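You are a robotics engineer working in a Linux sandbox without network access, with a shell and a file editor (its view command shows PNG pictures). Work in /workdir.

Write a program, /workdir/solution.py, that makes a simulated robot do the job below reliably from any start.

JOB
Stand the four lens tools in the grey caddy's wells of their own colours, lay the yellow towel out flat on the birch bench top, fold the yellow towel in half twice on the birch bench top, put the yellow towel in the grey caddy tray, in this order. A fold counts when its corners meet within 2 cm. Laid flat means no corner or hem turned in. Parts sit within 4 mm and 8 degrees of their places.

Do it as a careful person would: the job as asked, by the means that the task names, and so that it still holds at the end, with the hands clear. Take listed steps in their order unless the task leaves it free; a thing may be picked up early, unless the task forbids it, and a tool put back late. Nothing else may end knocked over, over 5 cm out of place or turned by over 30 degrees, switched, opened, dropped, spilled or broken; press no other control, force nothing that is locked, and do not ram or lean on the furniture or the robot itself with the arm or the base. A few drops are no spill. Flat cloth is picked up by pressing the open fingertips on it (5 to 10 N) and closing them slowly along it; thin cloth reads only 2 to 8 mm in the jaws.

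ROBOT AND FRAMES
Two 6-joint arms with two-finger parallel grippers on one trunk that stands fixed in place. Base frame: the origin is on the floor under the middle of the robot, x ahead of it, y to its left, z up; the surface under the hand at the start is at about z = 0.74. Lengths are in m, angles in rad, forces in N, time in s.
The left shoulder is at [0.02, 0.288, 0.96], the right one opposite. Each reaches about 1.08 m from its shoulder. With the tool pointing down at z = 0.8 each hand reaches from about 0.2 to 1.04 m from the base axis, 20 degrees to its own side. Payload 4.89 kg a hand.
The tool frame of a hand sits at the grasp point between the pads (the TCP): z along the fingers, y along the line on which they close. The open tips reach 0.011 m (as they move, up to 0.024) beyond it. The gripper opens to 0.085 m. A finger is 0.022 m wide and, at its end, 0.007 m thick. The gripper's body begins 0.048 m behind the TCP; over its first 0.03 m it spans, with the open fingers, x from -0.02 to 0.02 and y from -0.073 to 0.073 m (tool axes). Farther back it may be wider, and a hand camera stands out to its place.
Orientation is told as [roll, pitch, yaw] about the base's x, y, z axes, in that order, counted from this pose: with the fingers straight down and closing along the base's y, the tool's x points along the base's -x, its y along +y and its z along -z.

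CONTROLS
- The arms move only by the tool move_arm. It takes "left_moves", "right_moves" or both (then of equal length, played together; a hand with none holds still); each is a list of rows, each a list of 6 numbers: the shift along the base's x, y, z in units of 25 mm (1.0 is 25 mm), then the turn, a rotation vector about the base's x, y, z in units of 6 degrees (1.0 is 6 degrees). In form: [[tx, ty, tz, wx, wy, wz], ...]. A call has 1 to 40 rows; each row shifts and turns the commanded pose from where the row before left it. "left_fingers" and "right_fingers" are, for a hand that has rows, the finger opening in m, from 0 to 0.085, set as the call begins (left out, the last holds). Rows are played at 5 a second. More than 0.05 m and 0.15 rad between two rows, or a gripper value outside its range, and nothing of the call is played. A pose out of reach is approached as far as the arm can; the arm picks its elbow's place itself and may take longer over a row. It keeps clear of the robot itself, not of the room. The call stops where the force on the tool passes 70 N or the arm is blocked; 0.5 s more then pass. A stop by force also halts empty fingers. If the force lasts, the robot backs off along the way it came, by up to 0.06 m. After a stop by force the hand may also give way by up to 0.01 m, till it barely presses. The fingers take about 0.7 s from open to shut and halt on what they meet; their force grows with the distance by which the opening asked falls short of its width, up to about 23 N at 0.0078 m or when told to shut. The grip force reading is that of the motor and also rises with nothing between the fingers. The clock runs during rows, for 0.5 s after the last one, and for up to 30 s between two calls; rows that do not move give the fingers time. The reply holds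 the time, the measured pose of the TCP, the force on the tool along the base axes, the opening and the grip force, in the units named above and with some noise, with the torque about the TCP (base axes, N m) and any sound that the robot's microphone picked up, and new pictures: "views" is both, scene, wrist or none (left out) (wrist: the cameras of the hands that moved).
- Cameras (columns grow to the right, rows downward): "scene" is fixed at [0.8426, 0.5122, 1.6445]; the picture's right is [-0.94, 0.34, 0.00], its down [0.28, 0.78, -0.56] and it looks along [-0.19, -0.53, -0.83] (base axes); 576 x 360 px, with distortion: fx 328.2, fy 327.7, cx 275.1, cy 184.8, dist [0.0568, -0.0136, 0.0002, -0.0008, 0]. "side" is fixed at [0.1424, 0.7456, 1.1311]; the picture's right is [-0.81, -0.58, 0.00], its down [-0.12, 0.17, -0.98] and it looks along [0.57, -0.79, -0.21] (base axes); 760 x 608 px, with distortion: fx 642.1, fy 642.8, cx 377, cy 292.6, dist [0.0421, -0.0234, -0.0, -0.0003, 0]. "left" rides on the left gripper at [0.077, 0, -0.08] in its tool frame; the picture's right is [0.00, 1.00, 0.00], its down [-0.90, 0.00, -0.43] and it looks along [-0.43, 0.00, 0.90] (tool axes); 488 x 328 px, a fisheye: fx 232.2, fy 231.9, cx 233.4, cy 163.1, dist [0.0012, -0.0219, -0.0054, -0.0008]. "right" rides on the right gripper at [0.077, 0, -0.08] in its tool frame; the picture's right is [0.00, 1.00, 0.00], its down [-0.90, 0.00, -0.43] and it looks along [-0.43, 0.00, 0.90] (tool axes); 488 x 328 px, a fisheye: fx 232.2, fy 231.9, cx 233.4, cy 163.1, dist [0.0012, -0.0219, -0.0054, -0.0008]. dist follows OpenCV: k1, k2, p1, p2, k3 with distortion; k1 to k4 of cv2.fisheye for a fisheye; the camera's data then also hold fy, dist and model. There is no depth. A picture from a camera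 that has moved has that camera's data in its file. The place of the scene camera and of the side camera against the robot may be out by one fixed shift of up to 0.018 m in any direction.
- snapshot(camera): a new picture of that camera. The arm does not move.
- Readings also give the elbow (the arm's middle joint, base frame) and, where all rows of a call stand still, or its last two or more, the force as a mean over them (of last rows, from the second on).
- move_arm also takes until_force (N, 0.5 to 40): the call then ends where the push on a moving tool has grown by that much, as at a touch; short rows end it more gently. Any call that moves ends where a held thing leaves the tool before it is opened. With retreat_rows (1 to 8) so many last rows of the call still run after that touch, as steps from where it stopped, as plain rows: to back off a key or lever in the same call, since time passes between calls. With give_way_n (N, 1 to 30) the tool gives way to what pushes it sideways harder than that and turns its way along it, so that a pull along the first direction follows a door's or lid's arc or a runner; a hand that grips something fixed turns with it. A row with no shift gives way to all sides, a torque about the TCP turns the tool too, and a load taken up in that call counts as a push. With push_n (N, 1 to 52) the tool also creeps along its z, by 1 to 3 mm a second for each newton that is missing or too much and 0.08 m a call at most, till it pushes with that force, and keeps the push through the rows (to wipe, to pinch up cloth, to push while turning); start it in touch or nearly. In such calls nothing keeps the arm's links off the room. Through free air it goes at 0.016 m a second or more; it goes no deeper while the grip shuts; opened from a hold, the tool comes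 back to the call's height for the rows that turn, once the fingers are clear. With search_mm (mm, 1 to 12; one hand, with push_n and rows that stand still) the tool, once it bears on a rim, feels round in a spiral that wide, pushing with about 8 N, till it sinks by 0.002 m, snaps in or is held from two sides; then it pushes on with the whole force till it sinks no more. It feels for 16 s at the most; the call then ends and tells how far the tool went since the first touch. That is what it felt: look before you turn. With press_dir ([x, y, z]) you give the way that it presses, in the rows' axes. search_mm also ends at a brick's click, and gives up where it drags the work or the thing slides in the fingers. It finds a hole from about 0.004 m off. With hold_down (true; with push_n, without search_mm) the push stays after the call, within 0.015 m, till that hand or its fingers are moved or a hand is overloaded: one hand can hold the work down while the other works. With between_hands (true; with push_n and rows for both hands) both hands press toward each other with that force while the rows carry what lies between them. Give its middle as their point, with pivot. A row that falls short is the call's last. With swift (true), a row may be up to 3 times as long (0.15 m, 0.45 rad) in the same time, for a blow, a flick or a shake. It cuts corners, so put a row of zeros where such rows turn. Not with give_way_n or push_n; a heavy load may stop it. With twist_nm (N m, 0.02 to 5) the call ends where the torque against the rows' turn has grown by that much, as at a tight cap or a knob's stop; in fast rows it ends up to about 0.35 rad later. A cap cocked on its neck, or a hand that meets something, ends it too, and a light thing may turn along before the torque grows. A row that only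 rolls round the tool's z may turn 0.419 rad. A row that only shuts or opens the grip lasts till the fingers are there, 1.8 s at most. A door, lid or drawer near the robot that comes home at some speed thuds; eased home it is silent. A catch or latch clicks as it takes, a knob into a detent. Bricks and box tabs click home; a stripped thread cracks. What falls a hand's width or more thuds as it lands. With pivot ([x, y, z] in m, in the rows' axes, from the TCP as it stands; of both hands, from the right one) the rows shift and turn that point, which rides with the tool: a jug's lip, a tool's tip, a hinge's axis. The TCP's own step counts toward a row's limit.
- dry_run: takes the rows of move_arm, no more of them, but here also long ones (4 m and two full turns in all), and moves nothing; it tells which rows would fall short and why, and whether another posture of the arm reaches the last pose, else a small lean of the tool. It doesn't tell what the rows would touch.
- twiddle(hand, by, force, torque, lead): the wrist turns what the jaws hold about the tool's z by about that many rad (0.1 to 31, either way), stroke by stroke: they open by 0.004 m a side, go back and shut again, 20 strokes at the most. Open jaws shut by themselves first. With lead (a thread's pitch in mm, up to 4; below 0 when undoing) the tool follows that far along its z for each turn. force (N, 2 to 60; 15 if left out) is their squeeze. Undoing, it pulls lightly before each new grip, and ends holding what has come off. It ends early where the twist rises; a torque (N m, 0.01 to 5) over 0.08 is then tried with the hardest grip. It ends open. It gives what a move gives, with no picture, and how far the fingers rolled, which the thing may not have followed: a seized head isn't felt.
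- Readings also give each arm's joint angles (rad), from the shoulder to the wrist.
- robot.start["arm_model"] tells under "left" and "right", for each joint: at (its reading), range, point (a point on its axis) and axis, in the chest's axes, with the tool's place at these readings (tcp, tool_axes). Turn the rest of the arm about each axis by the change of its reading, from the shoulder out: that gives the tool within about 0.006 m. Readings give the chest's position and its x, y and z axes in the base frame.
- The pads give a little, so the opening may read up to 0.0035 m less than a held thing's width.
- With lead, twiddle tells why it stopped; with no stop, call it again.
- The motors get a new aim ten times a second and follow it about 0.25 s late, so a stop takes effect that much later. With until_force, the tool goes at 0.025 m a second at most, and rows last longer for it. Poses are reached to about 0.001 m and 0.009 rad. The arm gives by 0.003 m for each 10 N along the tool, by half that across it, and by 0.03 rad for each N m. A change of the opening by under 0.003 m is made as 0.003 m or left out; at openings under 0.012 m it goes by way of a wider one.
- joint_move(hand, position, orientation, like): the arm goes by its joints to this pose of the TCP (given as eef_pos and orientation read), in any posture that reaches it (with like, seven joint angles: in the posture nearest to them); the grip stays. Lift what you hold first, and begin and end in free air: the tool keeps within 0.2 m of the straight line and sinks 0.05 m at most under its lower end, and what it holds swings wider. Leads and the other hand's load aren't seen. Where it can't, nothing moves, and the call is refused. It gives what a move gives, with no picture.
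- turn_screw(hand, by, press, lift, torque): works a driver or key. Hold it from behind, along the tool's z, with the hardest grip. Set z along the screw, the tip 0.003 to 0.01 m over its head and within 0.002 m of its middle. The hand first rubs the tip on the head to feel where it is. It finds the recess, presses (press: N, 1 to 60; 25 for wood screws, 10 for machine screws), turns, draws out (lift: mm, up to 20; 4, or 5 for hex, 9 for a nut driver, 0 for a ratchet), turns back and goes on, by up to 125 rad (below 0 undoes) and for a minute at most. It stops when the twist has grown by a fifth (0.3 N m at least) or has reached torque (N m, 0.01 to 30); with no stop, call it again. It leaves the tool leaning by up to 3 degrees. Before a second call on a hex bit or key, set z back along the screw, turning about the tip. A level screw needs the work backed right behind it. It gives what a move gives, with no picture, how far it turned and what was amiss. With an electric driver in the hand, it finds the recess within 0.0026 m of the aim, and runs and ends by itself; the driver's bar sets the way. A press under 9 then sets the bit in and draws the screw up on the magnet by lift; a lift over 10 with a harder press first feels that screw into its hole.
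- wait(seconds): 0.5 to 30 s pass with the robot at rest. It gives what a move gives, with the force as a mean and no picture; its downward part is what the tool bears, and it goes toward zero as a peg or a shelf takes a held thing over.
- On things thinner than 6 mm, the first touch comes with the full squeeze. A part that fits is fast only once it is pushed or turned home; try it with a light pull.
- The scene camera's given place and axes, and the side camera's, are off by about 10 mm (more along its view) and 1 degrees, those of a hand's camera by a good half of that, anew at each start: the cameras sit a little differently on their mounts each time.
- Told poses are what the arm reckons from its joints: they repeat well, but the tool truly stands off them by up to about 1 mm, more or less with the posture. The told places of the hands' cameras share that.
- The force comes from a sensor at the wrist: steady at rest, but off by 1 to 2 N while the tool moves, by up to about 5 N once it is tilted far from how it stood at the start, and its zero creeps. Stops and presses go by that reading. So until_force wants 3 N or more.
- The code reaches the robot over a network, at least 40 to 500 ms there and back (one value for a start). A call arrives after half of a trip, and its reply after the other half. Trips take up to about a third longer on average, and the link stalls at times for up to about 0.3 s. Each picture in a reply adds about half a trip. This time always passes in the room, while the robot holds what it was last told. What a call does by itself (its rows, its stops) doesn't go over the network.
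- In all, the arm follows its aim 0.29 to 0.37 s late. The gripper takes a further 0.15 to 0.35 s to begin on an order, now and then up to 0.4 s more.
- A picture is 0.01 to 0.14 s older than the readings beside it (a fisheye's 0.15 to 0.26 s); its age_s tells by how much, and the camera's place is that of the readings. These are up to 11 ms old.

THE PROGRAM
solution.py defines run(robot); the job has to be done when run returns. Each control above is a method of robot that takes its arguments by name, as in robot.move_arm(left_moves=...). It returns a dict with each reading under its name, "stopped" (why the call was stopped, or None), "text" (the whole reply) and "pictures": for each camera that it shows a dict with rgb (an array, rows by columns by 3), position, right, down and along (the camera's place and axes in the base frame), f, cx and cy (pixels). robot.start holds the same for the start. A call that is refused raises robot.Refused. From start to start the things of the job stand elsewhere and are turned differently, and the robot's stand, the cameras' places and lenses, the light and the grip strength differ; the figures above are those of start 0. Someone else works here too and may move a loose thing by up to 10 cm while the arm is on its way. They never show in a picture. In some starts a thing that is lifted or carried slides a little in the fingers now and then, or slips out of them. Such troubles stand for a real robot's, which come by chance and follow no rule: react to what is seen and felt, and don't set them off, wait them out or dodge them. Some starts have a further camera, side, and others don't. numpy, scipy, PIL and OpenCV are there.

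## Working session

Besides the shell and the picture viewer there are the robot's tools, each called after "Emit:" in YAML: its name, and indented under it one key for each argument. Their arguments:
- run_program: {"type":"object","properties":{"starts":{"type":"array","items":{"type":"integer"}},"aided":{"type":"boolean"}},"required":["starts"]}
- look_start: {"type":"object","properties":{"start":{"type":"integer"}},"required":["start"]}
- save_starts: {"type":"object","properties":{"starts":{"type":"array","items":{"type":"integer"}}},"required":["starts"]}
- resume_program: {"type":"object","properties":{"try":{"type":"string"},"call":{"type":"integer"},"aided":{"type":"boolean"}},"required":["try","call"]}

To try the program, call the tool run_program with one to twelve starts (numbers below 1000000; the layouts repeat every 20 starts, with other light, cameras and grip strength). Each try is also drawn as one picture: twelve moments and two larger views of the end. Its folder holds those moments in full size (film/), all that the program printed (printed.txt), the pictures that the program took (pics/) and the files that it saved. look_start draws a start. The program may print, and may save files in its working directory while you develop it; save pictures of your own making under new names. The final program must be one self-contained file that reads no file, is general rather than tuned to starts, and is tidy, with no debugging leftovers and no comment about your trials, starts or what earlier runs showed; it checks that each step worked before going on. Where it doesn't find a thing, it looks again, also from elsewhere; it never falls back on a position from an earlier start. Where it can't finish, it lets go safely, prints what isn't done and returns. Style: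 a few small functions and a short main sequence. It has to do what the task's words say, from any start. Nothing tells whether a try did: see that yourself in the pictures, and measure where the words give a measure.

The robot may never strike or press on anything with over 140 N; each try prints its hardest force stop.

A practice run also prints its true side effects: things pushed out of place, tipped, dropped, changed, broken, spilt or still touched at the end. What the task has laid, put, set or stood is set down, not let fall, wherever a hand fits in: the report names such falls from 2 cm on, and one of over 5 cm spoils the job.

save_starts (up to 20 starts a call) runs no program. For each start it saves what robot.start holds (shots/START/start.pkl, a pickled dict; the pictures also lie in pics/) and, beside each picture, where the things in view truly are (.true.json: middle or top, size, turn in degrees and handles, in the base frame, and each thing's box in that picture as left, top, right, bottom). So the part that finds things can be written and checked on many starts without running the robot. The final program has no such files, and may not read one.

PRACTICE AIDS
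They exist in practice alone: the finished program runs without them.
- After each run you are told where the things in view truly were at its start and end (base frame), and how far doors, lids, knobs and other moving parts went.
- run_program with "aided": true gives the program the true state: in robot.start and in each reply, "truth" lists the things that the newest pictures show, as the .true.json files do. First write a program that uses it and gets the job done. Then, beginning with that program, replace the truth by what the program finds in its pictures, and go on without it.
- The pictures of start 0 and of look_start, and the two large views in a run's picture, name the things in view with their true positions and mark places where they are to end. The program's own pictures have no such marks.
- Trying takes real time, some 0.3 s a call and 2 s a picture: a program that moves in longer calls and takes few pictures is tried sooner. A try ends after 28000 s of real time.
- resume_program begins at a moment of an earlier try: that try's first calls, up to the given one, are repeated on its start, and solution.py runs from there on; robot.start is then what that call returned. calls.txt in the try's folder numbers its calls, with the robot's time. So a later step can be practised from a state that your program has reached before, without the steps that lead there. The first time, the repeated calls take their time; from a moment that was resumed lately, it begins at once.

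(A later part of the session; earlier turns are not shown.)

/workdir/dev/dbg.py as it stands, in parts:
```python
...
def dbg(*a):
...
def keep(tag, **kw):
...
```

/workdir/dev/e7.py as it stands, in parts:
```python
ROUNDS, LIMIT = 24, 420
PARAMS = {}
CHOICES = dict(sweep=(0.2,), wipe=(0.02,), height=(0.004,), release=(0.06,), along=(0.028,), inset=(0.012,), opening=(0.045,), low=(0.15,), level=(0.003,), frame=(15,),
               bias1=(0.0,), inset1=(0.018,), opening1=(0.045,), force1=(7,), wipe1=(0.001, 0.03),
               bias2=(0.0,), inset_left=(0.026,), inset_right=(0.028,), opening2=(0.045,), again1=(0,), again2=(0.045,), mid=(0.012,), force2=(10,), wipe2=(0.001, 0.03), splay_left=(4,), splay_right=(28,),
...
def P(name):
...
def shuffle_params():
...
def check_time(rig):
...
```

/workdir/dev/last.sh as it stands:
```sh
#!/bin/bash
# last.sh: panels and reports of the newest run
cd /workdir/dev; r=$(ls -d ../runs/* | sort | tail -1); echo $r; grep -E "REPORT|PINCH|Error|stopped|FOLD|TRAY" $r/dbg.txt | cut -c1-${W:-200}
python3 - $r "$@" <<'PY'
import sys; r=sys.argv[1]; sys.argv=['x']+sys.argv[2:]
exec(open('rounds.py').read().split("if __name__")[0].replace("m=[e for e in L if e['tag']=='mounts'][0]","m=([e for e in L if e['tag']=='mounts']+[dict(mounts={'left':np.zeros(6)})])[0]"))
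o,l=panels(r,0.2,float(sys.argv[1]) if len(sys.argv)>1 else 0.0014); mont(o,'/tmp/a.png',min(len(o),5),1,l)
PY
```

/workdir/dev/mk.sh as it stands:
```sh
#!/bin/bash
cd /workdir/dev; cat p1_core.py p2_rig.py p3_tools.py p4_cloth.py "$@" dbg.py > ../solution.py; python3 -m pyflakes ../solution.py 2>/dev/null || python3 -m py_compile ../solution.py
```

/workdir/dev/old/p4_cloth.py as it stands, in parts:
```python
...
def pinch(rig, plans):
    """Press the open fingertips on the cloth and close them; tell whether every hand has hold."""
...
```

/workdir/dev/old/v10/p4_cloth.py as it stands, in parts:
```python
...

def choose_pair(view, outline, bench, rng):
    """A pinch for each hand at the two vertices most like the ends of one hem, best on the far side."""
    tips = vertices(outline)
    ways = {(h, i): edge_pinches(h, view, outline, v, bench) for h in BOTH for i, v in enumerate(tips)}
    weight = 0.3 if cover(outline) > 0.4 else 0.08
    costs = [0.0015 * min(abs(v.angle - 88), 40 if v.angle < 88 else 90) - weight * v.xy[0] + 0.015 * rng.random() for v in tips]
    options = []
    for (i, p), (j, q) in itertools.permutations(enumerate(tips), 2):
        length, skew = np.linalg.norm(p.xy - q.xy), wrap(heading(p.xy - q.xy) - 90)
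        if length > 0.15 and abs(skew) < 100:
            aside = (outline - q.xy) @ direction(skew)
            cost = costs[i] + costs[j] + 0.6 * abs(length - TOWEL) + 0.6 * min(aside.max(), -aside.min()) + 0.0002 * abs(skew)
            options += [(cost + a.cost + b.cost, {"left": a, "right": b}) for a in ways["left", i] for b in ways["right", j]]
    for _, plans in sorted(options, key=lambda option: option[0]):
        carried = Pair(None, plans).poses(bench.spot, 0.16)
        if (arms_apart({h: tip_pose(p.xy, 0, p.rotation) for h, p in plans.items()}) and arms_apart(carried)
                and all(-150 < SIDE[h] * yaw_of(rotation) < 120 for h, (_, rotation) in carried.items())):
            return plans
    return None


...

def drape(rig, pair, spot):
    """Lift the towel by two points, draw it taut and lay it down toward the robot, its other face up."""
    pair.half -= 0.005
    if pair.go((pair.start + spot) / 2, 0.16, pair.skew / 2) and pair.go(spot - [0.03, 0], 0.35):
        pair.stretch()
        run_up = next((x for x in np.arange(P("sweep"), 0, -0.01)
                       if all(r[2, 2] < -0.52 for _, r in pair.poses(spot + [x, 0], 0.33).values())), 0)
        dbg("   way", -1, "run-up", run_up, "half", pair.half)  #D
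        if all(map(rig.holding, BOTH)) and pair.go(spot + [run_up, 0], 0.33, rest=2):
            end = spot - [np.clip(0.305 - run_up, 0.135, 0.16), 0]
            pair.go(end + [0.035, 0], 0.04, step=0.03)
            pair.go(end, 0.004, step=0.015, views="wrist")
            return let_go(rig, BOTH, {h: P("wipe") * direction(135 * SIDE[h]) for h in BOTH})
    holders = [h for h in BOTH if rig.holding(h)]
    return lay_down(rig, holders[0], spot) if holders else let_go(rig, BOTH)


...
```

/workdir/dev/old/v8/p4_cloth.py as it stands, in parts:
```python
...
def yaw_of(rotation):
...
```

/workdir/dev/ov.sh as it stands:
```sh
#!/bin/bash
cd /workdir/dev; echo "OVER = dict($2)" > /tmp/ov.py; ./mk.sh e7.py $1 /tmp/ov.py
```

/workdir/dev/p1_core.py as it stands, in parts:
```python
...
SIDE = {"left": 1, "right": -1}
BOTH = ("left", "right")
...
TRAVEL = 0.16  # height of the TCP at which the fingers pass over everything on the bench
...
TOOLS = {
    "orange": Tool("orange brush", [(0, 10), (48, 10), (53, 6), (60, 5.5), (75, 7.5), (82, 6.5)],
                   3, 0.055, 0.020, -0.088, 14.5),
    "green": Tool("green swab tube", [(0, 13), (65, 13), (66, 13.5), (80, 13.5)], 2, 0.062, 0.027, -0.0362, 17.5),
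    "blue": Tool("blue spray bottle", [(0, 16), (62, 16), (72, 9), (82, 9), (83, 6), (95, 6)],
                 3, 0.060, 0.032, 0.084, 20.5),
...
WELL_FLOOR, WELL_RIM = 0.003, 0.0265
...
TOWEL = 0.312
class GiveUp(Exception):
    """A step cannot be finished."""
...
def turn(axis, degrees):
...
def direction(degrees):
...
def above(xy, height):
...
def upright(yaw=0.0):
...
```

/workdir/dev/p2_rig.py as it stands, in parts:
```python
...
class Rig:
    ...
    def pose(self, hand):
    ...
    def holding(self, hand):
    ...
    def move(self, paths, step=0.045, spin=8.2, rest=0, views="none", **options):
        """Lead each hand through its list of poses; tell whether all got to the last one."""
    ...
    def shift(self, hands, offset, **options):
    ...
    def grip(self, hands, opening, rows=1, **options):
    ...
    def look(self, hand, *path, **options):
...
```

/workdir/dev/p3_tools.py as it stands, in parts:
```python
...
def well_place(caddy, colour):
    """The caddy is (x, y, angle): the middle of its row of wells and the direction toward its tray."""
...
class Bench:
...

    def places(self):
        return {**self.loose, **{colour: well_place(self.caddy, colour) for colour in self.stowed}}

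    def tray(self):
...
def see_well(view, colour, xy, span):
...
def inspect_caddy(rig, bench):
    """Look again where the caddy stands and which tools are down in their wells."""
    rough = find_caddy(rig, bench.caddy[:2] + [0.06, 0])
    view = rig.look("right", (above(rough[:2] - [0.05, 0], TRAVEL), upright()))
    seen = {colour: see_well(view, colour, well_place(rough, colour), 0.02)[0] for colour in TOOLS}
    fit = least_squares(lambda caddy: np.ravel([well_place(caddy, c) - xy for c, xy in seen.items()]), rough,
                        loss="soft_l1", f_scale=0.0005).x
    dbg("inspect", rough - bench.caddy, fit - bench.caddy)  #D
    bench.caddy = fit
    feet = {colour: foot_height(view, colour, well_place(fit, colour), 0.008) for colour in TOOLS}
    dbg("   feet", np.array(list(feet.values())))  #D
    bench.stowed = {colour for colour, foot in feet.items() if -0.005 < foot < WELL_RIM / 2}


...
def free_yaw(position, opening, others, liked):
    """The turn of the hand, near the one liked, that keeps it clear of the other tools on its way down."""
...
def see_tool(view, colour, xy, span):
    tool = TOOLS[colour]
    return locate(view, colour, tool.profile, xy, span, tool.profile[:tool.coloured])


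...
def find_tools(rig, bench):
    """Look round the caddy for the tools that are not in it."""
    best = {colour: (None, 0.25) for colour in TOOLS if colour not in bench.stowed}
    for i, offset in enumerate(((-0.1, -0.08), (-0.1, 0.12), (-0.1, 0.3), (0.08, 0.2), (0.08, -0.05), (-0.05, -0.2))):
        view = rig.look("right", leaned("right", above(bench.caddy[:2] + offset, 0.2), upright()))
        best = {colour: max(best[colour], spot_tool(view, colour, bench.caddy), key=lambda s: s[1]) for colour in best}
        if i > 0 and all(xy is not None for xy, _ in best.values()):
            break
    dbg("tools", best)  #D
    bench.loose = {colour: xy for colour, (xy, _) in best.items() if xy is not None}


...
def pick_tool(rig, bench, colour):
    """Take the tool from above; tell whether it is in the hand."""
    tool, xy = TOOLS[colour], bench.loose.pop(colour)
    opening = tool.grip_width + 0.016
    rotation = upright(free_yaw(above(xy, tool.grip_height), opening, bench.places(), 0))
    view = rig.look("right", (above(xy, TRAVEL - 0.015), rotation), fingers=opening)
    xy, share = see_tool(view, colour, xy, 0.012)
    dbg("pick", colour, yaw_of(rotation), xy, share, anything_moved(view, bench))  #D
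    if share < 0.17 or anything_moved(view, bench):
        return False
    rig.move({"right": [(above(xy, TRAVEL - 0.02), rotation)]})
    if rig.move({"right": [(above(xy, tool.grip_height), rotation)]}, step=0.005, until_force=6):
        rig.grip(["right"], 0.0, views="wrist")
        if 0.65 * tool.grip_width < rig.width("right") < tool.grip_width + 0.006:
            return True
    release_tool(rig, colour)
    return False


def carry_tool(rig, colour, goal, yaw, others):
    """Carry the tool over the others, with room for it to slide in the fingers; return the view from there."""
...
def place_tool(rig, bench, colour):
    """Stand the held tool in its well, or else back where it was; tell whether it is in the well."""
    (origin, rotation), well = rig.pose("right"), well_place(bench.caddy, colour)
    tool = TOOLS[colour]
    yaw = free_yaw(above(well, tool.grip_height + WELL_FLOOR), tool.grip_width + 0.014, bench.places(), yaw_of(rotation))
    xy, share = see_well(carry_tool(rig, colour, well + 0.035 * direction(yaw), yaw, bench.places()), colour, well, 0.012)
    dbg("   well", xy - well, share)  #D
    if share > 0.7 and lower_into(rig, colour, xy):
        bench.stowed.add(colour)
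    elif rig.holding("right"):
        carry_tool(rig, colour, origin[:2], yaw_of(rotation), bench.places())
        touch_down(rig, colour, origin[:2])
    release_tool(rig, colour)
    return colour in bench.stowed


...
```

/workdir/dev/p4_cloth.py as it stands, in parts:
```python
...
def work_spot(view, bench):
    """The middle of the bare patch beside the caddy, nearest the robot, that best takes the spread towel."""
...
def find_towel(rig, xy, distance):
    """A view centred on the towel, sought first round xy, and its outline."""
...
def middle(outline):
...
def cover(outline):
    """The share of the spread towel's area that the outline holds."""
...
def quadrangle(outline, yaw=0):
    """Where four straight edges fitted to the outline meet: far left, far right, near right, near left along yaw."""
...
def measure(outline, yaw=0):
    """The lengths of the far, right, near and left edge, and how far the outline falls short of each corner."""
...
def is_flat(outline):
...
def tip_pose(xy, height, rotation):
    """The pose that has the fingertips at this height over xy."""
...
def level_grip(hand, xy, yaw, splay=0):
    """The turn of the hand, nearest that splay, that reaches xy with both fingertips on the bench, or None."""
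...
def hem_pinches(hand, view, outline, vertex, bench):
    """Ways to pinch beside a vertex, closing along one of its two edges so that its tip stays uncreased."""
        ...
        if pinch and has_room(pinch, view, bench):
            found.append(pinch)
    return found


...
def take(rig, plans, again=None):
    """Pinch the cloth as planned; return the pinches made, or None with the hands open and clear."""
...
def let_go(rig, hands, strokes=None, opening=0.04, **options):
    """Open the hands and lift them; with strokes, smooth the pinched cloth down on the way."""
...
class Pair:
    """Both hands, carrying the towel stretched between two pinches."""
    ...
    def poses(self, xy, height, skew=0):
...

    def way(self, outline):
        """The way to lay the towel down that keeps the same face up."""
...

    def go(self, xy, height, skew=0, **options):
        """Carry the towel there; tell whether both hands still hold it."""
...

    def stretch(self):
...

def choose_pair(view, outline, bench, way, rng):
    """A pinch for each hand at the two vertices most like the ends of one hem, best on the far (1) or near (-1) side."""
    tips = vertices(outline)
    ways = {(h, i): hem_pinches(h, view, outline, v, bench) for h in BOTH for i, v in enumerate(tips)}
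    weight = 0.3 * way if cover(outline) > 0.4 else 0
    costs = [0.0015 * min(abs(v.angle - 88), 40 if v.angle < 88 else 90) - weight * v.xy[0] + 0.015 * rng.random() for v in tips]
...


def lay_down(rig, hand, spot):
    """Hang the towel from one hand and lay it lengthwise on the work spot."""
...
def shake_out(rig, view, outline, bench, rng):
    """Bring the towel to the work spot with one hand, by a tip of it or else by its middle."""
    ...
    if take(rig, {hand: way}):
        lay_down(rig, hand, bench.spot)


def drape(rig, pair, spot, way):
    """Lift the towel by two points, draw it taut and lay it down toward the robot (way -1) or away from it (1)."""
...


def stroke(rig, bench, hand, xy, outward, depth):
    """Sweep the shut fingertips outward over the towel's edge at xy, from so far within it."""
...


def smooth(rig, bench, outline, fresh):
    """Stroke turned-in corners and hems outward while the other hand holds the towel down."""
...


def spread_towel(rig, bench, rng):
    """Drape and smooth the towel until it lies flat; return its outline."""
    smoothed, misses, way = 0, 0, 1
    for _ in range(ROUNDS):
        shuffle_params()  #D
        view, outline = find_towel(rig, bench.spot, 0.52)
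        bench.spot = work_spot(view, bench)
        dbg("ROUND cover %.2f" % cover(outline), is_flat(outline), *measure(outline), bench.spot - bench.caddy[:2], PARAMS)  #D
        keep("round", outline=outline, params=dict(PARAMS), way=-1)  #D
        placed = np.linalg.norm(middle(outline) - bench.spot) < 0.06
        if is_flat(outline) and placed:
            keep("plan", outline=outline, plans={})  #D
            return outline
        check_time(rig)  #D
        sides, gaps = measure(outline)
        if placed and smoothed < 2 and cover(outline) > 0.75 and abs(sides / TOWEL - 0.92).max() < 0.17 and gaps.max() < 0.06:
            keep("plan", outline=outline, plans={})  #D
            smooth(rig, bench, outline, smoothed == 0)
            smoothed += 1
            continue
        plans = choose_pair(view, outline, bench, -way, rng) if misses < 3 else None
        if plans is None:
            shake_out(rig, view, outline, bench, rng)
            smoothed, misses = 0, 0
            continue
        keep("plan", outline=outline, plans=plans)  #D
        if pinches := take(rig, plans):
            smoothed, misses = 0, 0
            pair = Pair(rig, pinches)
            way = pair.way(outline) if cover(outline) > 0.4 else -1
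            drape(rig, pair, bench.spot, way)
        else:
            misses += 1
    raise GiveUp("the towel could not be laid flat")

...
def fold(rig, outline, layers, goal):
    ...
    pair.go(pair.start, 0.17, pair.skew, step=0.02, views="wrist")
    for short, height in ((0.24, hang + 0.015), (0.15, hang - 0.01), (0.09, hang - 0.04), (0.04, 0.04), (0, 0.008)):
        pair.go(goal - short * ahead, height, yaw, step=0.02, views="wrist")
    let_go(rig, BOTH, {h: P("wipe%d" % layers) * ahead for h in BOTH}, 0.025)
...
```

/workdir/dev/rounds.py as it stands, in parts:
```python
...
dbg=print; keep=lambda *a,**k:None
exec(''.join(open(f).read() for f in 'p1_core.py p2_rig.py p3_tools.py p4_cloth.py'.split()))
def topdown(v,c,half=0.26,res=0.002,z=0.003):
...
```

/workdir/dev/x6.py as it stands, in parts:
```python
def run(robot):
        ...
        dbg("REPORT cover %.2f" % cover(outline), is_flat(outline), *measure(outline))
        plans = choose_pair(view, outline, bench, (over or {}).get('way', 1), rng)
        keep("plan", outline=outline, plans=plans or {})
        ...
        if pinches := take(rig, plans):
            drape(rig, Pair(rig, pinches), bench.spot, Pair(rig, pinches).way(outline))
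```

View /tmp/a.png

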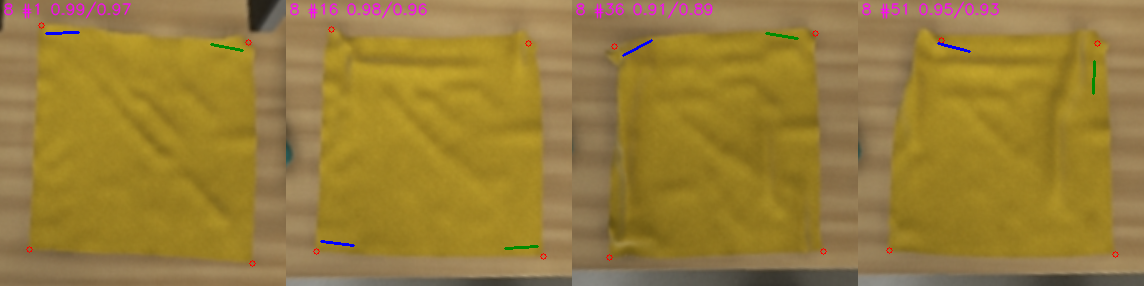

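```bash
cd /workdir/dev; cp p4_cloth.py old/p4_twoway.py; python3 - <<'E'
s=open('p4_cloth.py').read()
def sub(name,new):
    global s
    a=s.index(name); b=s.index("\n\n\n",a)
    s=s[:a]+new.rstrip("\n")+s[b:]
def drop(name):
    global s
    a=s.index(name); b=s.index("\n\n\n",a)
    s=s[:a]+s[b+3:]
s=s.replace("            found.append(pinch)\n","            found.append(pinch._replace(rotation=turn([*direction(outward + 90), 0], 2) @ pinch.rotation))\n")
s=s.replace("def choose_pair(view, outline, bench, way, rng):","def choose_pair(view, outline, bench, rng):").replace("best on the far (1) or near (-1) side.","best on the far side.").replace("weight = 0.3 * way if cover(outline) > 0.4 else 0","weight = 0.3 if cover(outline) > 0.4 else 0.08")
a=s.index("    def way(self"); b=s.index("    def go(self"); s=s[:a]+s[b:]
sub("def drape",'''def drape(rig, pair, spot):
    """Lift the towel by two points, draw it taut and lay it down toward the robot."""
    pair.half -= 0.005
    if pair.go((pair.start + spot) / 2, 0.16, pair.skew / 2) and pair.go(spot - [0.03, 0], 0.35):
        pair.stretch()
        far = spot + [next((x for x in np.arange(0.23, 0, -0.01)
                            if all(r[2, 2] < -0.52 for _, r in pair.poses(spot + [x, 0], 0.33).values())), 0), 0]
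        dbg("   way", -1, "run-up", far - spot, "half", pair.half)  #D
        if all(map(rig.holding, BOTH)) and pair.go(far, 0.33, rest=2) and pair.go(far, P("low")):
            pair.go(spot - [0.11, 0], 0.03, step=0.03)
            pair.go(spot - [P("end"), 0], P("height"), step=0.02, views="wrist")
            return let_go(rig, BOTH, {h: [-P("wipe"), 0.01 * SIDE[h]] for h in BOTH}, P("release"))
    holders = [h for h in BOTH if rig.holding(h)]
    return lay_down(rig, holders[0], spot) if holders else let_go(rig, BOTH)
''')
drop("def stroke")
sub("def smooth",'''def drag(rig, starts, ends):
    """Press the towel with both hands' fingertips and slide it over the bench."""
    turns = {h: level_grip(h, max(starts[h], ends[h], key=lambda xy: xy[0]), 0) for h in BOTH}
    if any(rotation is None for rotation in turns.values()):
        return
    press = dict(push_n=P("drag"), press_dir=[0, 0, -1])
    rig.move({h: [tip_pose(starts[h], 0.05, turns[h])] for h in BOTH}, fingers=P("pad"))
    rig.move({h: [tip_pose(starts[h], 0.005, turns[h])] for h in BOTH}, step=0.012, until_force=12, views="wrist")
    rig.grip(BOTH, None, rows=3, **press)
    rig.move({h: [(rig.pose(h)[0] + [*(ends[h] - starts[h]), 0], turns[h])] for h in BOTH}, step=0.012, views="wrist", **press)
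    rig.shift(BOTH, [0, 0, 0.08], step=0.02, views="wrist")


def smooth(rig, bench, outline):
    """Slide the near hem off the bench so that it hangs open, and draw it back over the edge."""
    front, corners = bench.spot[0] - 0.19, quadrangle(outline)
    travel = corners[2:, 0].mean() - front + P("over")
    starts = {h: np.array([front + 0.02 + travel, 0]) for h in BOTH}
    for hand, far, near in (("left", *corners[[0, 3]]), ("right", *corners[[1, 2]])):
        starts[hand][1] = np.interp(starts[hand][0], *np.array([near, far]).T) - 0.04 * SIDE[hand]
    drag(rig, starts, {h: np.array([front + 0.02, bench.spot[1] + SIDE[h] * (starts["left"] - starts["right"])[1] / 2 + SIDE[h] * P("spread")]) for h in BOTH})
    outline = find_towel(rig, bench.spot - [0.05, 0], 0.45)[1]
    keep("plan", outline=outline, plans={})  #D
    corners = dict(zip(BOTH, quadrangle(outline)))
    inset = {h: np.array([0.014, 0.03 * SIDE[h]]) for h in BOTH}
    drag(rig, {h: corners[h] - inset[h] for h in BOTH}, {h: bench.spot + [0.15, SIDE[h] * TOWEL / 2] - inset[h] for h in BOTH})
''')
sub("def spread_towel",'''def spread_towel(rig, bench, rng):
    """Drape and smooth the towel until it lies flat; return its outline."""
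    smoothed, misses = 0, 0
    for _ in range(ROUNDS):
        shuffle_params()  #D
        view, outline = find_towel(rig, bench.spot, 0.52)
        bench.spot = work_spot(view, bench)
        dbg("ROUND cover %.2f" % cover(outline), is_flat(outline), *measure(outline), bench.spot - bench.caddy[:2], PARAMS)  #D
        keep("round", outline=outline, params=dict(PARAMS), way=-1)  #D
        placed = np.linalg.norm(middle(outline) - bench.spot) < 0.07
        if is_flat(outline) and placed and smoothed:
            keep("plan", outline=outline, plans={})  #D
            return outline
        check_time(rig)  #D
        sides, gaps = measure(outline)
        if placed and smoothed < 1 and cover(outline) > 0.7 and abs(sides[0] / TOWEL - 1) < 0.06 and gaps[:2].max() < 0.012:
            keep("plan", outline=outline, plans={})  #D
            smooth(rig, bench, outline)
            smoothed += 1
            continue
        plans = choose_pair(view, outline, bench, rng) if misses < 3 else None
        if plans is None:
            shake_out(rig, view, outline, bench, rng)
            smoothed, misses = 0, 0
            continue
        keep("plan", outline=outline, plans=plans)  #D
        if pinches := take(rig, plans):
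            smoothed, misses = 0, 0
            drape(rig, Pair(rig, pinches), bench.spot)
        else:
            misses += 1
    raise GiveUp("the towel could not be laid flat")
''')
open('p4_cloth.py','w').write(s)
s=open('e7.py').read()
s=s.replace("along=(0.028,), inset=(0.012,), opening=(0.045,), low=(0.15,),","along=(0.025,), inset=(0.012,), opening=(0.056,), low=(0.27,), end=(0.15,), drag=(5,), pad=(0.02,), over=(0.07,), spread=(0.005,),")
open('e7.py','w').write(s)
s=open('x6.py').read()
s=s.replace("choose_pair(view, outline, bench, (over or {}).get('way', 1), rng)","choose_pair(view, outline, bench, rng)").replace("bench.spot, Pair(rig, pinches).way(outline))","bench.spot)")
s=s.replace("        if pinches :=","        if over.get('smooth'): smooth(rig, bench, outline)\n        elif pinches :=")
open('x6.py','w').write(s)
E
./ov.sh x6.py "seq=[dict(),dict(smooth=1),dict(),dict(smooth=1)]"
```

```text
(no output)
```

Emit:
resume_program:
  try: "021_start8"
  call: 135
  aided: true

```text
start 8: the program ran to its end; ended at 514 s after 55 calls; force stops 0; side effects: none; picture: runs/029_start8/film.png
truly, at the start (base frame, m): blue spray bottle middle [0.616, -0.183, 0.787], turned 16.0 degrees; red blower middle [0.58, 0.147, 0.796], turned 15.0 degrees; green swab tube middle [0.636, -0.287, 0.78], turned -158.0 degrees; orange brush middle [0.598, -0.082, 0.781], turned -56.0 degrees; yellow towel middle [0.769, 0.212, 0.759], its own corners [[0.795, 0.225, 0.745], [0.88, 0.221, 0.757], [0.708, 0.121, 0.741], [0.648, 0.191, 0.741]], 26% lying open; birch bench top top [0.902, 0.35, 0.74], turned -90.0 degrees; grey caddy tray top [0.845, -0.15, 0.744], turned -90.0 degrees; grey caddy middle [0.817, -0.15, 0.753], turned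 -90.0 degrees; teal t-shirt middle [0.792, 0.563, 0.784], its own corners (two of the hem, then the upper outer ends) [[0.698, 0.555, 0.743], [0.802, 0.581, 0.742], [0.711, 0.434, 0.752], [0.723, 0.622, 0.741]], the middle of its top edge [0.902, 0.531, 0.745], 12% lying open
truly, at the end (base frame, m): blue spray bottle middle [0.704, -0.067, 0.791], turned 16.0 degrees; red blower middle [0.705, -0.127, 0.8], turned -30.0 degrees; green swab tube middle [0.642, -0.171, 0.753], turned -147.0 degrees; orange brush middle [0.704, -0.237, 0.785], turned -63.0 degrees; yellow towel middle [0.741, 0.217, 0.741], its own corners [[0.902, 0.369, 0.751], [0.898, 0.063, 0.746], [0.583, 0.062, 0.746], [0.588, 0.367, 0.754]], 100% lying open; birch bench top top [0.902, 0.35, 0.74], turned -90.0 degrees; grey caddy tray top [0.845, -0.15, 0.744], turned -90.0 degrees; grey caddy middle [0.817, -0.15, 0.753], turned -90.0 degrees
```

```bash
cd /workdir/dev; W=120 ./last.sh; python3 fl.py $(ls -d ../runs/* | tail -1 | sed 's/.*runs.//;s/_.*//') | cut -c1-170 | grep '|'
```

```text
../runs/029_start8
REPORT cover 0.99 True [0.3046, 0.3062, 0.316, 0.3151] [0.0036, 0.0065, 0.0042, 0.0016]
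PINCH 0 left o0.056 w0.0032/11 right o0.056 w0.0116/34
#9 t=393.5 r=77 18 L [0.724, 0.3442, 1.1143] [0, 0, -5] F[-0.8, -3.2, -0.1] w0.0027/10 R [0.7193, 0.0962, 1.115] [0, -9,
REPORT cover 0.97 False [0.3189, 0.3071, 0.297, 0.3137] [0.0114, 0.0051, 0.0131, 0.0058]
REPORT cover 1.03 True [0.3122, 0.3154, 0.3176, 0.319] [0.0052, 0.0007, 0.0047, 0.0051]
PINCH 0 left o0.056 w0.0024/34 right o0.056 w0.0027/16
#36 t=463.6 r=292 18 L [0.7233, 0.3417, 1.114] [0, 0, 9] F[-0.5, -5.3, -0.5] w0.0024/34 R [0.7194, 0.095, 1.1159] [0, -8
REPORT cover 0.87 False [0.3214, 0.2755, 0.3076, 0.2674] [0.0019, 0.005, 0.011, 0.0022]
REPORT cover 1.02 True [0.3122, 0.316, 0.315, 0.3193] [0.0004, 0.0024, 0.0052, 0.0057]
#1 L 790,219,333 w853/0 R 603,-250,256 w853/0   | 965,329,1 652,346,1 632,34,3 942,40,1
#6 L 934,320,10 w32/11 R 680,323,10 w116/34   | 935,335,9 678,344,7 630,34,3 941,40,1
#9 L 724,344,350 w27/10 R 719,96,351 w116/34  stopped in row 2 (left hand): the force on the tool changed by as much as was asked; the   | 708,346,349 715,92,342 781,64,1
#13 L 604,340,3 w27/10 R 604,98,4 w116/34   | 589,341,2 598,94,1 896,40,3 897,352,1
#14 L 584,350,3 w605/0 R 583,88,4 w597/0   | 590,357,1 587,82,3 895,41,3 895,353,1
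#18 L 683,321,6 w197/0 R 682,97,5 w200/0   | 591,357,1 587,82,3 895,41,3 895,353,1
#20 L 584,337,2 w200/0 R 584,103,1 w200/0   | 557,376,-62 558,85,-68 799,53,3 803,363,1
#21 L 583,337,79 w197/0 R 583,103,79 w200/0   | 559,376,-63 564,83,-70 798,53,3 803,363,1
#22 L 760,219,332 w853/0 R 553,-249,256 w853/0   | 559,376,-63 568,84,-68 798,53,3 803,363,1
#24 L 796,339,5 w197/0 R 778,86,7 w200/0   | 559,376,-63 568,84,-69 798,53,3 805,368,1
#26 L 889,345,2 w197/0 R 881,94,3 w200/0   | 581,373,1 586,61,1 902,62,3 899,374,1
#27 L 890,345,79 w197/0 R 882,94,80 w200/0   | 581,373,1 586,61,1 902,62,3 895,373,1
#33 L 888,342,10 w24/34 R 876,90,10 w27/16   | 592,370,1 596,55,1 904,78,1 897,343,8
#36 L 723,342,350 w24/34 R 719,95,352 w24/33  stopped in row 3 (right hand): the force on the tool changed by as much as was asked; the  | 699,369,83 713,66,84 738,93,328
#40 L 604,339,4 w24/35 R 604,99,8 w24/34   | 837,388,11 854,75,6 624,110,1 613,341,2
#41 L 583,349,4 w605/0 R 583,89,4 w599/0   | 829,398,11 843,87,6 615,98,3 599,367,5
#42 L 583,349,136 w605/0 R 583,89,135 w597/0   | 828,399,12 842,88,6 613,99,3 607,368,3
#47 L 585,340,2 w200/0 R 584,98,1 w200/0   | 758,382,12 771,73,6 541,61,-91 555,357,-109
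#48 L 583,340,79 w200/0 R 583,97,79 w197/0   | 756,382,12 767,71,6 547,63,-103 549,360,-111
#49 L 759,218,332 w848/0 R 553,-250,256 w853/0   | 756,382,12 767,71,6 543,63,-103 544,360,-111
#51 L 743,359,5 w197/0 R 746,100,7 w200/0   | 756,385,7 767,71,6 544,63,-103 542,359,-110
#53 L 888,346,2 w197/0 R 880,93,4 w200/0   | 902,372,1 899,63,6 583,63,6 588,367,14
#54 L 889,347,80 w197/0 R 881,93,81 w200/0   | 902,369,11 898,63,6 583,62,6 588,367,14
```

View /tmp/a.png

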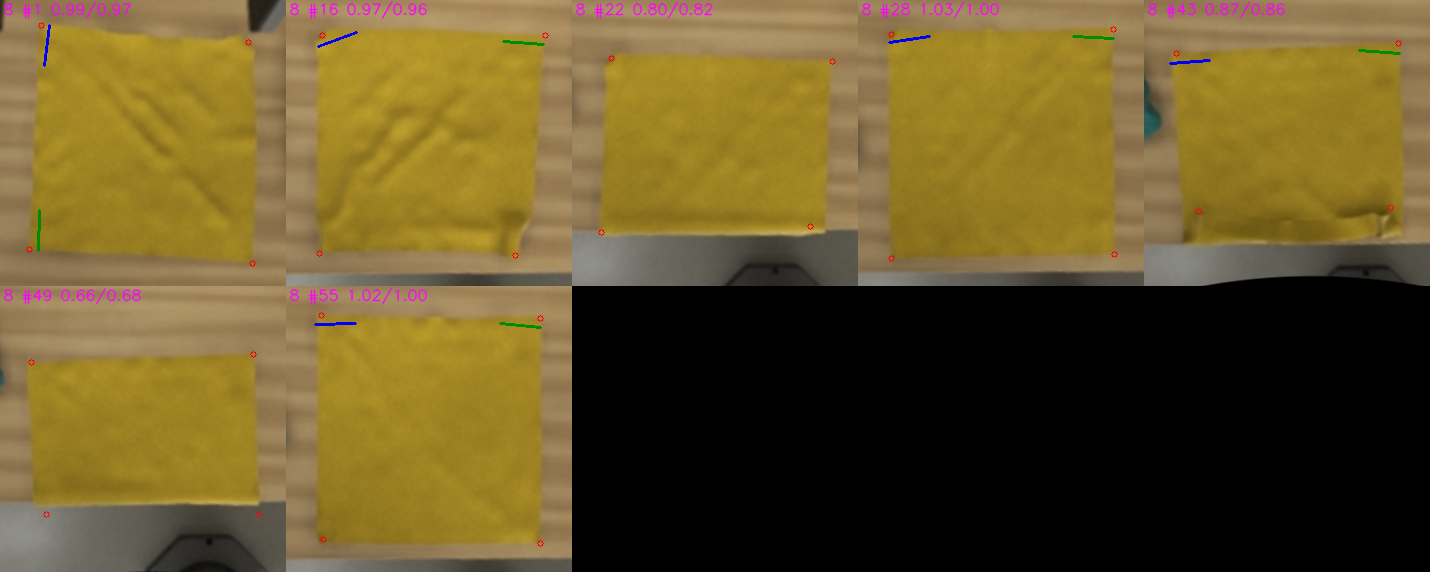

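```bash
cd /workdir/runs; grep -A7 "^pick blue" 025_start46/dbg.txt | cut -c1-230 | head -28; for s in 44 45 47 48 49 50 51 52 53 54 55; do echo -n "$s: "; grep -E "^(pick|   touch|inspect|   feet)" 025_start$s/dbg.txt | awk '{ if ($1=="pick") printf " P:%s", $2; else if ($1=="touch") printf " t"; else if ($1=="feet") printf " %s%s%s%s", $2,$3,$4,$5; else printf " I" } END {print ""}'; grep -B1 -m1 "^ROUND" 025_start$s/dbg.txt | grep -o "t=[0-9.]*" ; done
```

```text
pick blue -0.0 [0.4922, -0.3679] 0.5025843381881714 False
#29 t=69.7 r=116 1 R [0.4922, -0.3679, 0.8802] [0, 0, 0] F[1.0, -0.3, -0.4] w0.0486/0 {}
#30 t=74.1 r=121 17 R [0.493, -0.3677, 0.8023] [0, 0, 0] F[0.0, 0.4, 0.7] w0.0486/0 {'until_force': 6} stopped in row 17 (right hand): the force on the tool changed by as much as was asked; the commanded pose now 
#31 t=75.5 r=123 1 R [0.493, -0.3677, 0.8023] [0, 0, 0] F[0.3, 0.2, -0.4] w0.0455/0 {'right_fingers': 0.046}
#32 t=76.8 r=125 3 R [0.4924, -0.3677, 0.8997] [0, 0, 0] F[0.4, 0.1, -0.7] w0.0455/0 {}
#33 t=78.9 r=128 7 R [0.6653, -0.2986, 0.9807] [0, 0, 0] F[-0.2, 0.3, 0.1] w0.0455/0 {'views': 'wrist'}
#34 t=80.8 r=131 6 R [0.5559, -0.2975, 0.8997] [0, 0, 0] F[0.7, -0.2, -0.7] w0.0455/0 {'views': 'wrist'}
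inspect [0.0006, 0.0013, -0.0175] [0.0, -0.0002, -0.0025]
--
pick blue -0.0 [0.4926, -0.3682] 0.5317515730857849 False
#38 t=88.2 r=142 1 R [0.4924, -0.3681, 0.8804] [0, 0, 0] F[0.3, 0.0, 0.2] w0.0486/0 {}
#39 t=92.5 r=146 17 R [0.4929, -0.368, 0.8024] [0, 0, 0] F[0.4, -0.2, 1.1] w0.0486/0 {'until_force': 6} stopped in row 17 (right hand): the force on the tool changed by as much as was asked; the commanded pose now 
#40 t=94.0 r=148 1 R [0.4929, -0.368, 0.8024] [0, 0, 0] F[1.0, 0.0, 0.4] w0.0455/0 {'right_fingers': 0.046}
#41 t=95.2 r=149 3 R [0.4925, -0.3682, 0.8999] [0, 0, 0] F[0.4, -0.2, -0.3] w0.0455/0 {}
#42 t=97.3 r=152 7 R [0.6654, -0.2986, 0.9796] [0, 0, 0] F[0.5, -0.4, -0.6] w0.0455/0 {'views': 'wrist'}
#43 t=99.2 r=156 6 R [0.555, -0.2997, 0.8996] [0, 0, 0] F[0.2, 0.2, -0.2] w0.0455/0 {'views': 'wrist'}
inspect [-0.0002, -0.001, -0.0064] [-0.0001, 0.0, 0.0]
--
pick blue -0.0 [0.4923, -0.3684] 0.48363444209098816 False
#47 t=106.7 r=167 1 R [0.4922, -0.3683, 0.8792] [0, 0, 0] F[0.8, 0.3, 0.1] w0.0486/0 {}
#48 t=110.7 r=172 16 R [0.493, -0.3682, 0.8026] [0, 0, 0] F[-0.3, 0.9, 3.7] w0.0486/0 {'until_force': 6}
#49 t=112.8 r=176 1 R [0.4929, -0.3686, 0.8038] [0, 0, 0] F[0.7, 0.2, 7.0] w0.0318/23 {'views': 'wrist', 'right_fingers': 0.0}
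carry blue 0 0.062
#50 t=114.0 r=179 2 R [0.492, -0.3688, 0.8593] [0, 0, 0] F[0.0, -0.2, -0.9] w0.0318/22 {}
#51 t=116.7 r=184 10 R [0.6402, -0.2148, 0.8618] [0, 0, 0] F[-0.2, -1.0, -0.3] w0.0318/23 {'views': 'wrist'}
   well [0.0002, -0.0004] 0.9363696575164795
44:  P:orange t P:green t P:blue t P:red t t t I [0.002,0.002,0.001,-0.001]
t=141.6
45:  P:orange t t t P:green t P:blue t P:red t I [0.003,0.003,-0.0,0.002]
t=137.6
47:  P:orange t P:green t P:blue t P:red t I [0.002,0.001,0.003,-0.0]
t=147.1
48:  P:orange t t t P:green t P:blue t P:red t I [0.002,0.002,-0.0,0.001]
t=163.7
49:  P:orange t P:green t P:blue t P:red t I [0.001,0.004,0.001,0.002]
t=151.9
50:  P:orange t P:green t t t P:blue t P:red t t t I [0.004,0.001,0.001,-0.001]
t=145.5
51:  P:orange t t t P:green t P:blue t P:red t I [0.003,0.004,0.002,0.003]
t=155.7
52:  P:orange t P:green t P:blue t t t P:red t t t I [0.001,0.002,0.001,0.001]
t=157.2
53:  P:orange t t t P:green t t t P:blue t P:red t I [-0.0,0.001,0.001,0.002]
t=140.4
54:  P:orange t t t P:green t P:blue t P:red t I [0.001,0.002,-0.0,-0.0]
t=137.6
55:  P:orange t P:green t P:blue t P:red t I [0.002,0.002,0.001,0.001]
t=148.8
```

```bash
cd /workdir/dev; grep -h "^tools" ../runs/025_start*/dbg.txt | python3 -c "
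import sys,re
for l in sys.stdin: print(re.findall(r\"'(\w+)': \(array\([^)]*\), (0\.\d\d)\",l))" | head -16
python3 - <<'E'
s=open('p3_tools.py').read()
s=s.replace('''    def places(self):
        return {**self.loose, **{colour: well_place(self.caddy, colour) for colour in self.stowed}}
''','''    def places(self, but=None):
        return {colour: self.loose.get(colour, well_place(self.caddy, colour)) for colour in TOOLS if colour != but}
''')
s=s.replace('''    view = rig.look("right", (above(rough[:2] - [0.05, 0], TRAVEL), upright()))
''','''    view = rig.look("right", (above(rough[:2] - [0.13, 0], TRAVEL), turn([0, 1, 0], -25) @ upright()))
''')
s=s.replace("((-0.1, -0.08), (-0.1, 0.12), (-0.1, 0.3), (0.08, 0.2), (0.08, -0.05), (-0.05, -0.2))","((-0.1, -0.08), (-0.1, 0.12), (-0.1, 0.3), (-0.08, -0.2), (0.08, -0.05), (0.08, 0.2))")
s=s.replace("all(xy is not None for xy, _ in best.values())","all(share > 0.45 for _, share in best.values())")
s=s.replace("for colour, (xy, _) in best.items() if xy is not None}","for colour, (xy, _) in sorted(best.items(), key=lambda item: -item[1][1]) if xy is not None}")
s=s.replace("opening, bench.places(), 0))","opening, bench.places(colour), 0))")
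s=s.replace('''    tool = TOOLS[colour]
    yaw = free_yaw(above(well, tool.grip_height + WELL_FLOOR), tool.grip_width + 0.014, bench.places(), yaw_of(rotation))
    xy, share = see_well(carry_tool(rig, colour, well + 0.035 * direction(yaw), yaw, bench.places()), colour, well, 0.012)''','''    tool, others = TOOLS[colour], {c: xy for c, xy in bench.places(colour).items() if c in bench.stowed or c in bench.loose}
    yaw = free_yaw(above(well, tool.grip_height + WELL_FLOOR), tool.grip_width + 0.014, others, yaw_of(rotation))
    xy, share = see_well(carry_tool(rig, colour, well + 0.035 * direction(yaw), yaw, others), colour, well, 0.012)''')
s=s.replace("carry_tool(rig, colour, origin[:2], yaw_of(rotation), bench.places())","carry_tool(rig, colour, origin[:2], yaw_of(rotation), others)")
s=s.replace("others = TOOLS[colour], {c: xy for c, xy in bench.places(colour).items() if c in bench.stowed or c in bench.loose}","others = TOOLS[colour], bench.places(colour)")
open('p3_tools.py','w').write(s)
s=open('p4_cloth.py').read()
s=s.replace('''    travel = corners[2:, 0].mean() - front + P("over")
''','''    travel = min(corners[2:, 0].mean() + 0.07, corners[:2, 0].mean() - 0.7 * TOWEL) - front
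''')
s=s.replace('''    for short, height in ((0.24, hang + 0.015), (0.15, hang - 0.01), (0.09, hang - 0.04), (0.04, 0.04), (0, 0.008)):
''','''    for short, height in (((0.31, 0.17), (0.31, 0.08), (0.04, 0.03), (0, 0.008)) if layers == 1 and P("edge1") else
                          ((0.24, hang + 0.015), (0.15, hang - 0.01), (0.09, hang - 0.04), (0.04, 0.04), (0, 0.008))):
''')
open('p4_cloth.py','w').write(s)
s=open('e7.py').read()
s=s.replace("bias1=(0.0,),","edge1=(0, 1), bias1=(0.0,),").replace("24, 420","24, 380")
open('e7.py','w').write(s)
E
./mk.sh e7.py; python3 mock.py 0.95 0.15 1 2>&1 | tail -5; grep -vE "^#" /tmp/mock/dbg.txt | cut -c1-150 | head -40
```

```text
[('orange', '0.78'), ('green', '0.50'), ('blue', '0.50'), ('red', '0.86')]
[('orange', '0.74'), ('green', '0.42'), ('blue', '0.51'), ('red', '0.89')]
[('orange', '0.80'), ('green', '0.33'), ('blue', '0.60'), ('red', '0.84')]
[('blue', '0.64'), ('red', '0.86')]
[('blue', '0.63'), ('red', '0.83')]
[('blue', '0.64'), ('red', '0.86')]
[('orange', '0.77'), ('green', '0.50'), ('blue', '0.51'), ('red', '0.91')]
[('orange', '0.77'), ('green', '0.48'), ('blue', '0.63'), ('red', '0.87')]
[('orange', '0.71'), ('green', '0.53'), ('blue', '0.58'), ('red', '0.91')]
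[('orange', '0.75'), ('green', '0.55'), ('blue', '0.42'), ('red', '0.88')]
[('orange', '0.75'), ('green', '0.51'), ('blue', '0.46'), ('red', '0.90')]
[('orange', '0.80'), ('green', '0.42'), ('blue', '0.74'), ('red', '0.91')]
[('orange', '0.79'), ('green', '0.45'), ('blue', '0.53'), ('red', '0.82')]
[('orange', '0.76'), ('green', '0.52'), ('blue', '0.60'), ('red', '0.88')]
[('orange', '0.78'), ('green', '0.52'), ('blue', '0.62'), ('red', '0.88')]
REACH 209 12 right [ 0.878 -0.018  0.814] [-0.03 -0.02 -1.  ]
REACH 209 13 right [ 0.878 -0.018  0.814] [-0.03 -0.02 -1.  ]
REACH 209 14 right [ 0.878 -0.018  0.814] [-0.03 -0.02 -1.  ]
done
calibrated right 16 [-0.0008, 0.0007, -0.0009, 0.0002, 0.0003, -0.0001, 0.7515, -0.3499, -0.001] 0.0843 0.3242
calibrated left 12 [-0.0034, 0.0021, 0.0001, 0.0003, 0.0006, 0.0012, 0.7515, -0.3501, -0.001] 0.1091 0.2313
tools {'orange': (array([ 0.66735021, -0.35027078]), 0.7522875070571899), 'green': (array([ 0.66767675, -0.24978479]), 0.6638174057006836), 'blue': (a
pick red -0.0 [0.6677, -0.4498] 0.8569785356521606 False
carry red 0 0.062
   well [-0.0001, 0.0] 0.9295396208763123
   touch 0.0056 0.0066
pick blue -0.0 [0.6673, -0.1498] 0.7642070651054382 False
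carry blue -60 0.11
   well [0.0, 0.0] 0.8665987849235535
   touch 0.0057 0.0067
pick orange -0.0 [0.6673, -0.3499] 0.7118679285049438 False
carry orange 0 0.062
   well [0.0001, 0.0] 0.9510911107063293
   touch 0.0056 0.0076
pick green -0.0 [0.6676, -0.2499] 0.4827786386013031 False
carry green -60 0.11
   well [0.0001, 0.0] 0.8482567071914673
   touch 0.0057 0.0057
inspect [-0.0002, 0.0023, -0.0024] [-0.0012, -0.0, -0.0008]
   feet [0.007, 0.006, 0.007, 0.006]
ROUND cover 0.19 False [0.1418, 0.1397, 0.1443, 0.1095] [0.0007, 0.0007, 0.002, 0.0001] [0.0612, 0.36] {'sweep': 0.2, 'wipe': 0.02, 'height': 0.004, '
   edge [0.001, 0.002] 0.80698966276098
PINCH 0 right o0.056 w0.0000/30
   edge [0.0, 0.0] 0.8089590053769606
PINCH 1 right o0.070 w0.0000/30
   edge [0.0, 0.0] 0.8051268145253386
PINCH 2 right o0.084 w0.0000/30
ROUND cover 0.19 False [0.1414, 0.1407, 0.1449, 0.109] [0.0009, 0.0009, 0.0022, 0.0017] [0.0612, 0.36] {'sweep': 0.2, 'wipe': 0.02, 'height': 0.004, '
   edge [0.001, 0.002] 0.8002205140555297
PINCH 0 left o0.056 w0.0000/30
   edge [0.0, 0.0] 0.7925315503078171
PINCH 1 left o0.070 w0.0000/30
   edge [-0.001, 0.0] 0.7893381619559058
PINCH 2 left o0.084 w0.0000/30
ROUND cover 0.19 False [0.1423, 0.1414, 0.1444, 0.1073] [0.0006, 0.0005, 0.0031, 0.001] [0.0612, 0.36] {'sweep': 0.2, 'wipe': 0.02, 'height': 0.004, '
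   edge [0.001, 0.0] 0.8061361054740943
PINCH 0 left o0.056 w0.0000/30
   edge [0.0, 0.0] 0.8072418911116463
PINCH 1 left o0.070 w0.0000/30
```

```bash
cd /workdir/dev; sed -i 's/key=lambda item: -item\[1\]\[1\])/key=lambda item: item[1][1] < 0.4)/; s/all(share > 0.45 for/all(share > 0.4 for/' p3_tools.py; cat mock.py
```

```text
"""Kinematic stand-in with painted pictures: only for catching exceptions and unreachable poses."""
import sys,pickle,os,time; import numpy as np, cv2
from scipy.spatial.transform import Rotation as Rot
os.makedirs('/tmp/mock',exist_ok=True); src=open('/workdir/solution.py').read(); os.chdir('/tmp/mock')
S={}; exec(compile(src,'/workdir/solution.py','exec'),S)
bx,by=(float(a) for a in sys.argv[1:3]); front=bx-0.3325; wells=np.array([front+0.134,by-0.5,0])
st0=pickle.load(open('/workdir/shots/0/start.pkl','rb')); P0=st0['pictures']['left']
COL=dict(red=(170,35,40),orange=(210,100,20),green=(40,120,50),blue=(30,80,170))
class Refused(Exception): pass
class Mock:
    Refused=Refused
    def __init__(s):
        s.p={h:np.array(st0[h+'_eef_pos']) for h in ('left','right')}; s.R={h:S['DOWN'].copy() for h in s.p}; s.w={h:0.085 for h in s.p}
        s.tools={c:np.array([front+0.05,wells[1]-0.1+0.1*i,0.74]) for i,c in enumerate(COL)}; s.held=None; s.t=0; s.n=0; s.cloth={h:False for h in s.p}
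        c=np.array([front+0.19,wells[1]+0.34]); a=0.156
        T=S['turn']([0,0,1],-20)[:2,:2]; sq=[(a,a),(a,-a),(-a,-a),(-a,a)]
        s.shapes=[c+np.array(q) for q in ([(0.1,0),(0.03,0.03),(0,0.1),(-0.1,0.02),(-0.02,-0.1)],[(-0.14,0.21),(-0.14,-0.21),(0.08,0.02)])+([(a,a),(a,-a),(-a+0.03,-a),(-a+0.03,a)],)+(sq,)*int(sys.argv[3])+(np.array([(a/2,a),(a/2,-a),(-a/2,-a),(-a/2,a)])@T+[-0.02,0.025],np.array(sq)/2@T+[0.03,0.025],[(0.17,-0.26),(0.17,-0.42),(0.01,-0.42),(0.01,-0.26)])]
        s.start=s.state('both',[])
    def pic(s,h):
        R,p=s.R[h],s.p[h]; ax=np.array([[0,1,0],[-0.9026,0,-0.4305],[-0.4305,0,0.9026]])@R.T
        d=dict(P0,position=p+R@[0.077,0,-0.08],right=ax[0],down=ax[1],along=ax[2]); v=S['View'](d,np.zeros(6))
        im=np.full((328,488,3),90,np.uint8); px=np.mgrid[0:328,0:488][::-1].reshape(2,-1).T
        if not hasattr(s,'loc'): s.loc=v.rays(px)@ax.T
        r=s.loc@ax; xy=v.place[:2]+r[:,:2]*((0.74-v.place[2])/np.minimum(r[:,2:],-1e-3)); f=im.reshape(-1,3)
        f[(xy[:,0]>front)&(xy[:,0]<front+0.665)&(xy[:,1]>by-0.7)&(xy[:,1]<by+0.7)]=(190,157,107)
        f[(abs(xy[:,0]-wells[0]-0.114)<0.14)&(abs(xy[:,1]-wells[1])<0.118)]=(60,60,62)
        f[np.linalg.norm(xy-[front+0.22,wells[1]+0.66],axis=1)<0.1]=(30,110,110)
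        m=cv2.fillPoly(np.zeros((2000,2000),np.uint8),[np.round((s.shapes[0]+[0,1])*1000).astype(np.int32)],1)
        ij=np.clip(np.round((xy+[0,1])*1000),0,1999).astype(int); f[m[ij[:,1],ij[:,0]]>0]=(190,160,45)
        a=np.linspace(0,6.283,24); ring=np.c_[np.cos(a),np.sin(a),0*a]; discs=[]
        for c,t in S['TOOLS'].items():
            discs+=[(np.r_[S['well_place'](wells,c),0.74+z],t.well_radius/1000,COL[c]) for z in np.linspace(0.003,0.0265,12)]
            pr=np.array(t.profile)/1000
            discs+=[(s.tools[c]+[0,0,z],np.interp(z,*pr.T),COL[c] if z<=pr[t.coloured-1,0] else (220,220,220)) for z in np.linspace(0,pr[-1,0],40)]
        for c,r,col in sorted(discs,key=lambda d:d[0][2]):
            q=v.project(c+r*ring)
            if abs(q).max()<900: cv2.fillConvexPoly(im,np.round(q*16).astype(np.int32),col,cv2.LINE_AA,4)
        return dict(d,rgb=im)
    def state(s,views,hands,stopped=None):
        d=dict(t=s.t,stopped=stopped,text='',pictures={h:s.pic(h) for h in (s.p if views=='both' else hands if views=='wrist' else [])})
        for h in s.p:
            d.update({h+'_eef_pos':s.p[h].round(4).tolist(),h+'_orientation':Rot.from_matrix(s.R[h]@S['DOWN']).as_euler('xyz').round(3).tolist(),h+'_ft_force':[0,0,0],h+'_moment':[0,0,0],h+'_gripper_width':s.w[h],h+'_gripper_force':0 if s.w[h]>0.01 and not (s.held and h=="right") else 30})
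        return d
    def snapshot(s,camera): return dict(stopped=None,text='',pictures={camera:s.pic(camera)})
    def move_arm(s,views='none',**k):
        hands=[h for h in s.p if h+'_moves' in k]; stopped=None; drop=False
        assert len({len(k[h+'_moves']) for h in hands})==1
        for h in hands:
            rows=np.array(k[h+'_moves']); assert len(rows)<=40 and np.linalg.norm(rows[:,:3],axis=1).max()<=2 and np.linalg.norm(rows[:,3:],axis=1).max()*6<=8.59
            w=k.get(h+'_fingers')
            if w is not None:
                assert 0<=w<=0.085; s.w[h]=w
                near=[c for c,q in s.tools.items() if np.linalg.norm(q[:2]-s.p[h][:2])<0.01 and s.p[h][2]<q[2]+0.08]
                if w==0 and near: s.held=near[0]; s.w[h]=S['TOOLS'][near[0]].grip_width
                elif w==0: s.cloth[h]=getattr(s,'pre',{}).get(h)==0.006; s.w[h]=0.002*s.cloth[h]
                else:
                    drop|=s.cloth[h]; s.cloth[h]=False
                    if h=='right': s.held=None
                s.pre={**getattr(s,'pre',{}),h:w}
            for i,r in enumerate(rows):
                d=r[:3]*0.025
                if 'until_force' in k and ((s.held and s.tools[s.held][2]+d[2]<0.743) or (s.cloth[h] and i>4 and len(hands)>1)): stopped='force'; break
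                s.p[h]=s.p[h]+d; s.R[h]=Rot.from_rotvec(r[3:]*6,degrees=True).as_matrix()@s.R[h]
                if h=='right' and s.held: s.tools[s.held]=s.tools[s.held]+d
                if np.linalg.norm(S['wrist_joints'](h,s.p[h],s.R[h])[-1]-S['shoulder'](h))>0.815: print('REACH',s.n+1,i,h,s.p[h].round(3),s.R[h][:,2].round(2))
            if 'push_n' in k: s.p[h][2]=0.7655
        if drop and len(s.shapes)>1: s.shapes.pop(0)
        if not S['arms_apart']({h:(s.p[h],s.R[h]) for h in s.p}): print('NEAR',s.n+1)
        s.t+=0.6+0.2*len(rows); s.n+=1
        return s.state(views,hands,stopped)
S['run'](Mock()); print('done')
```

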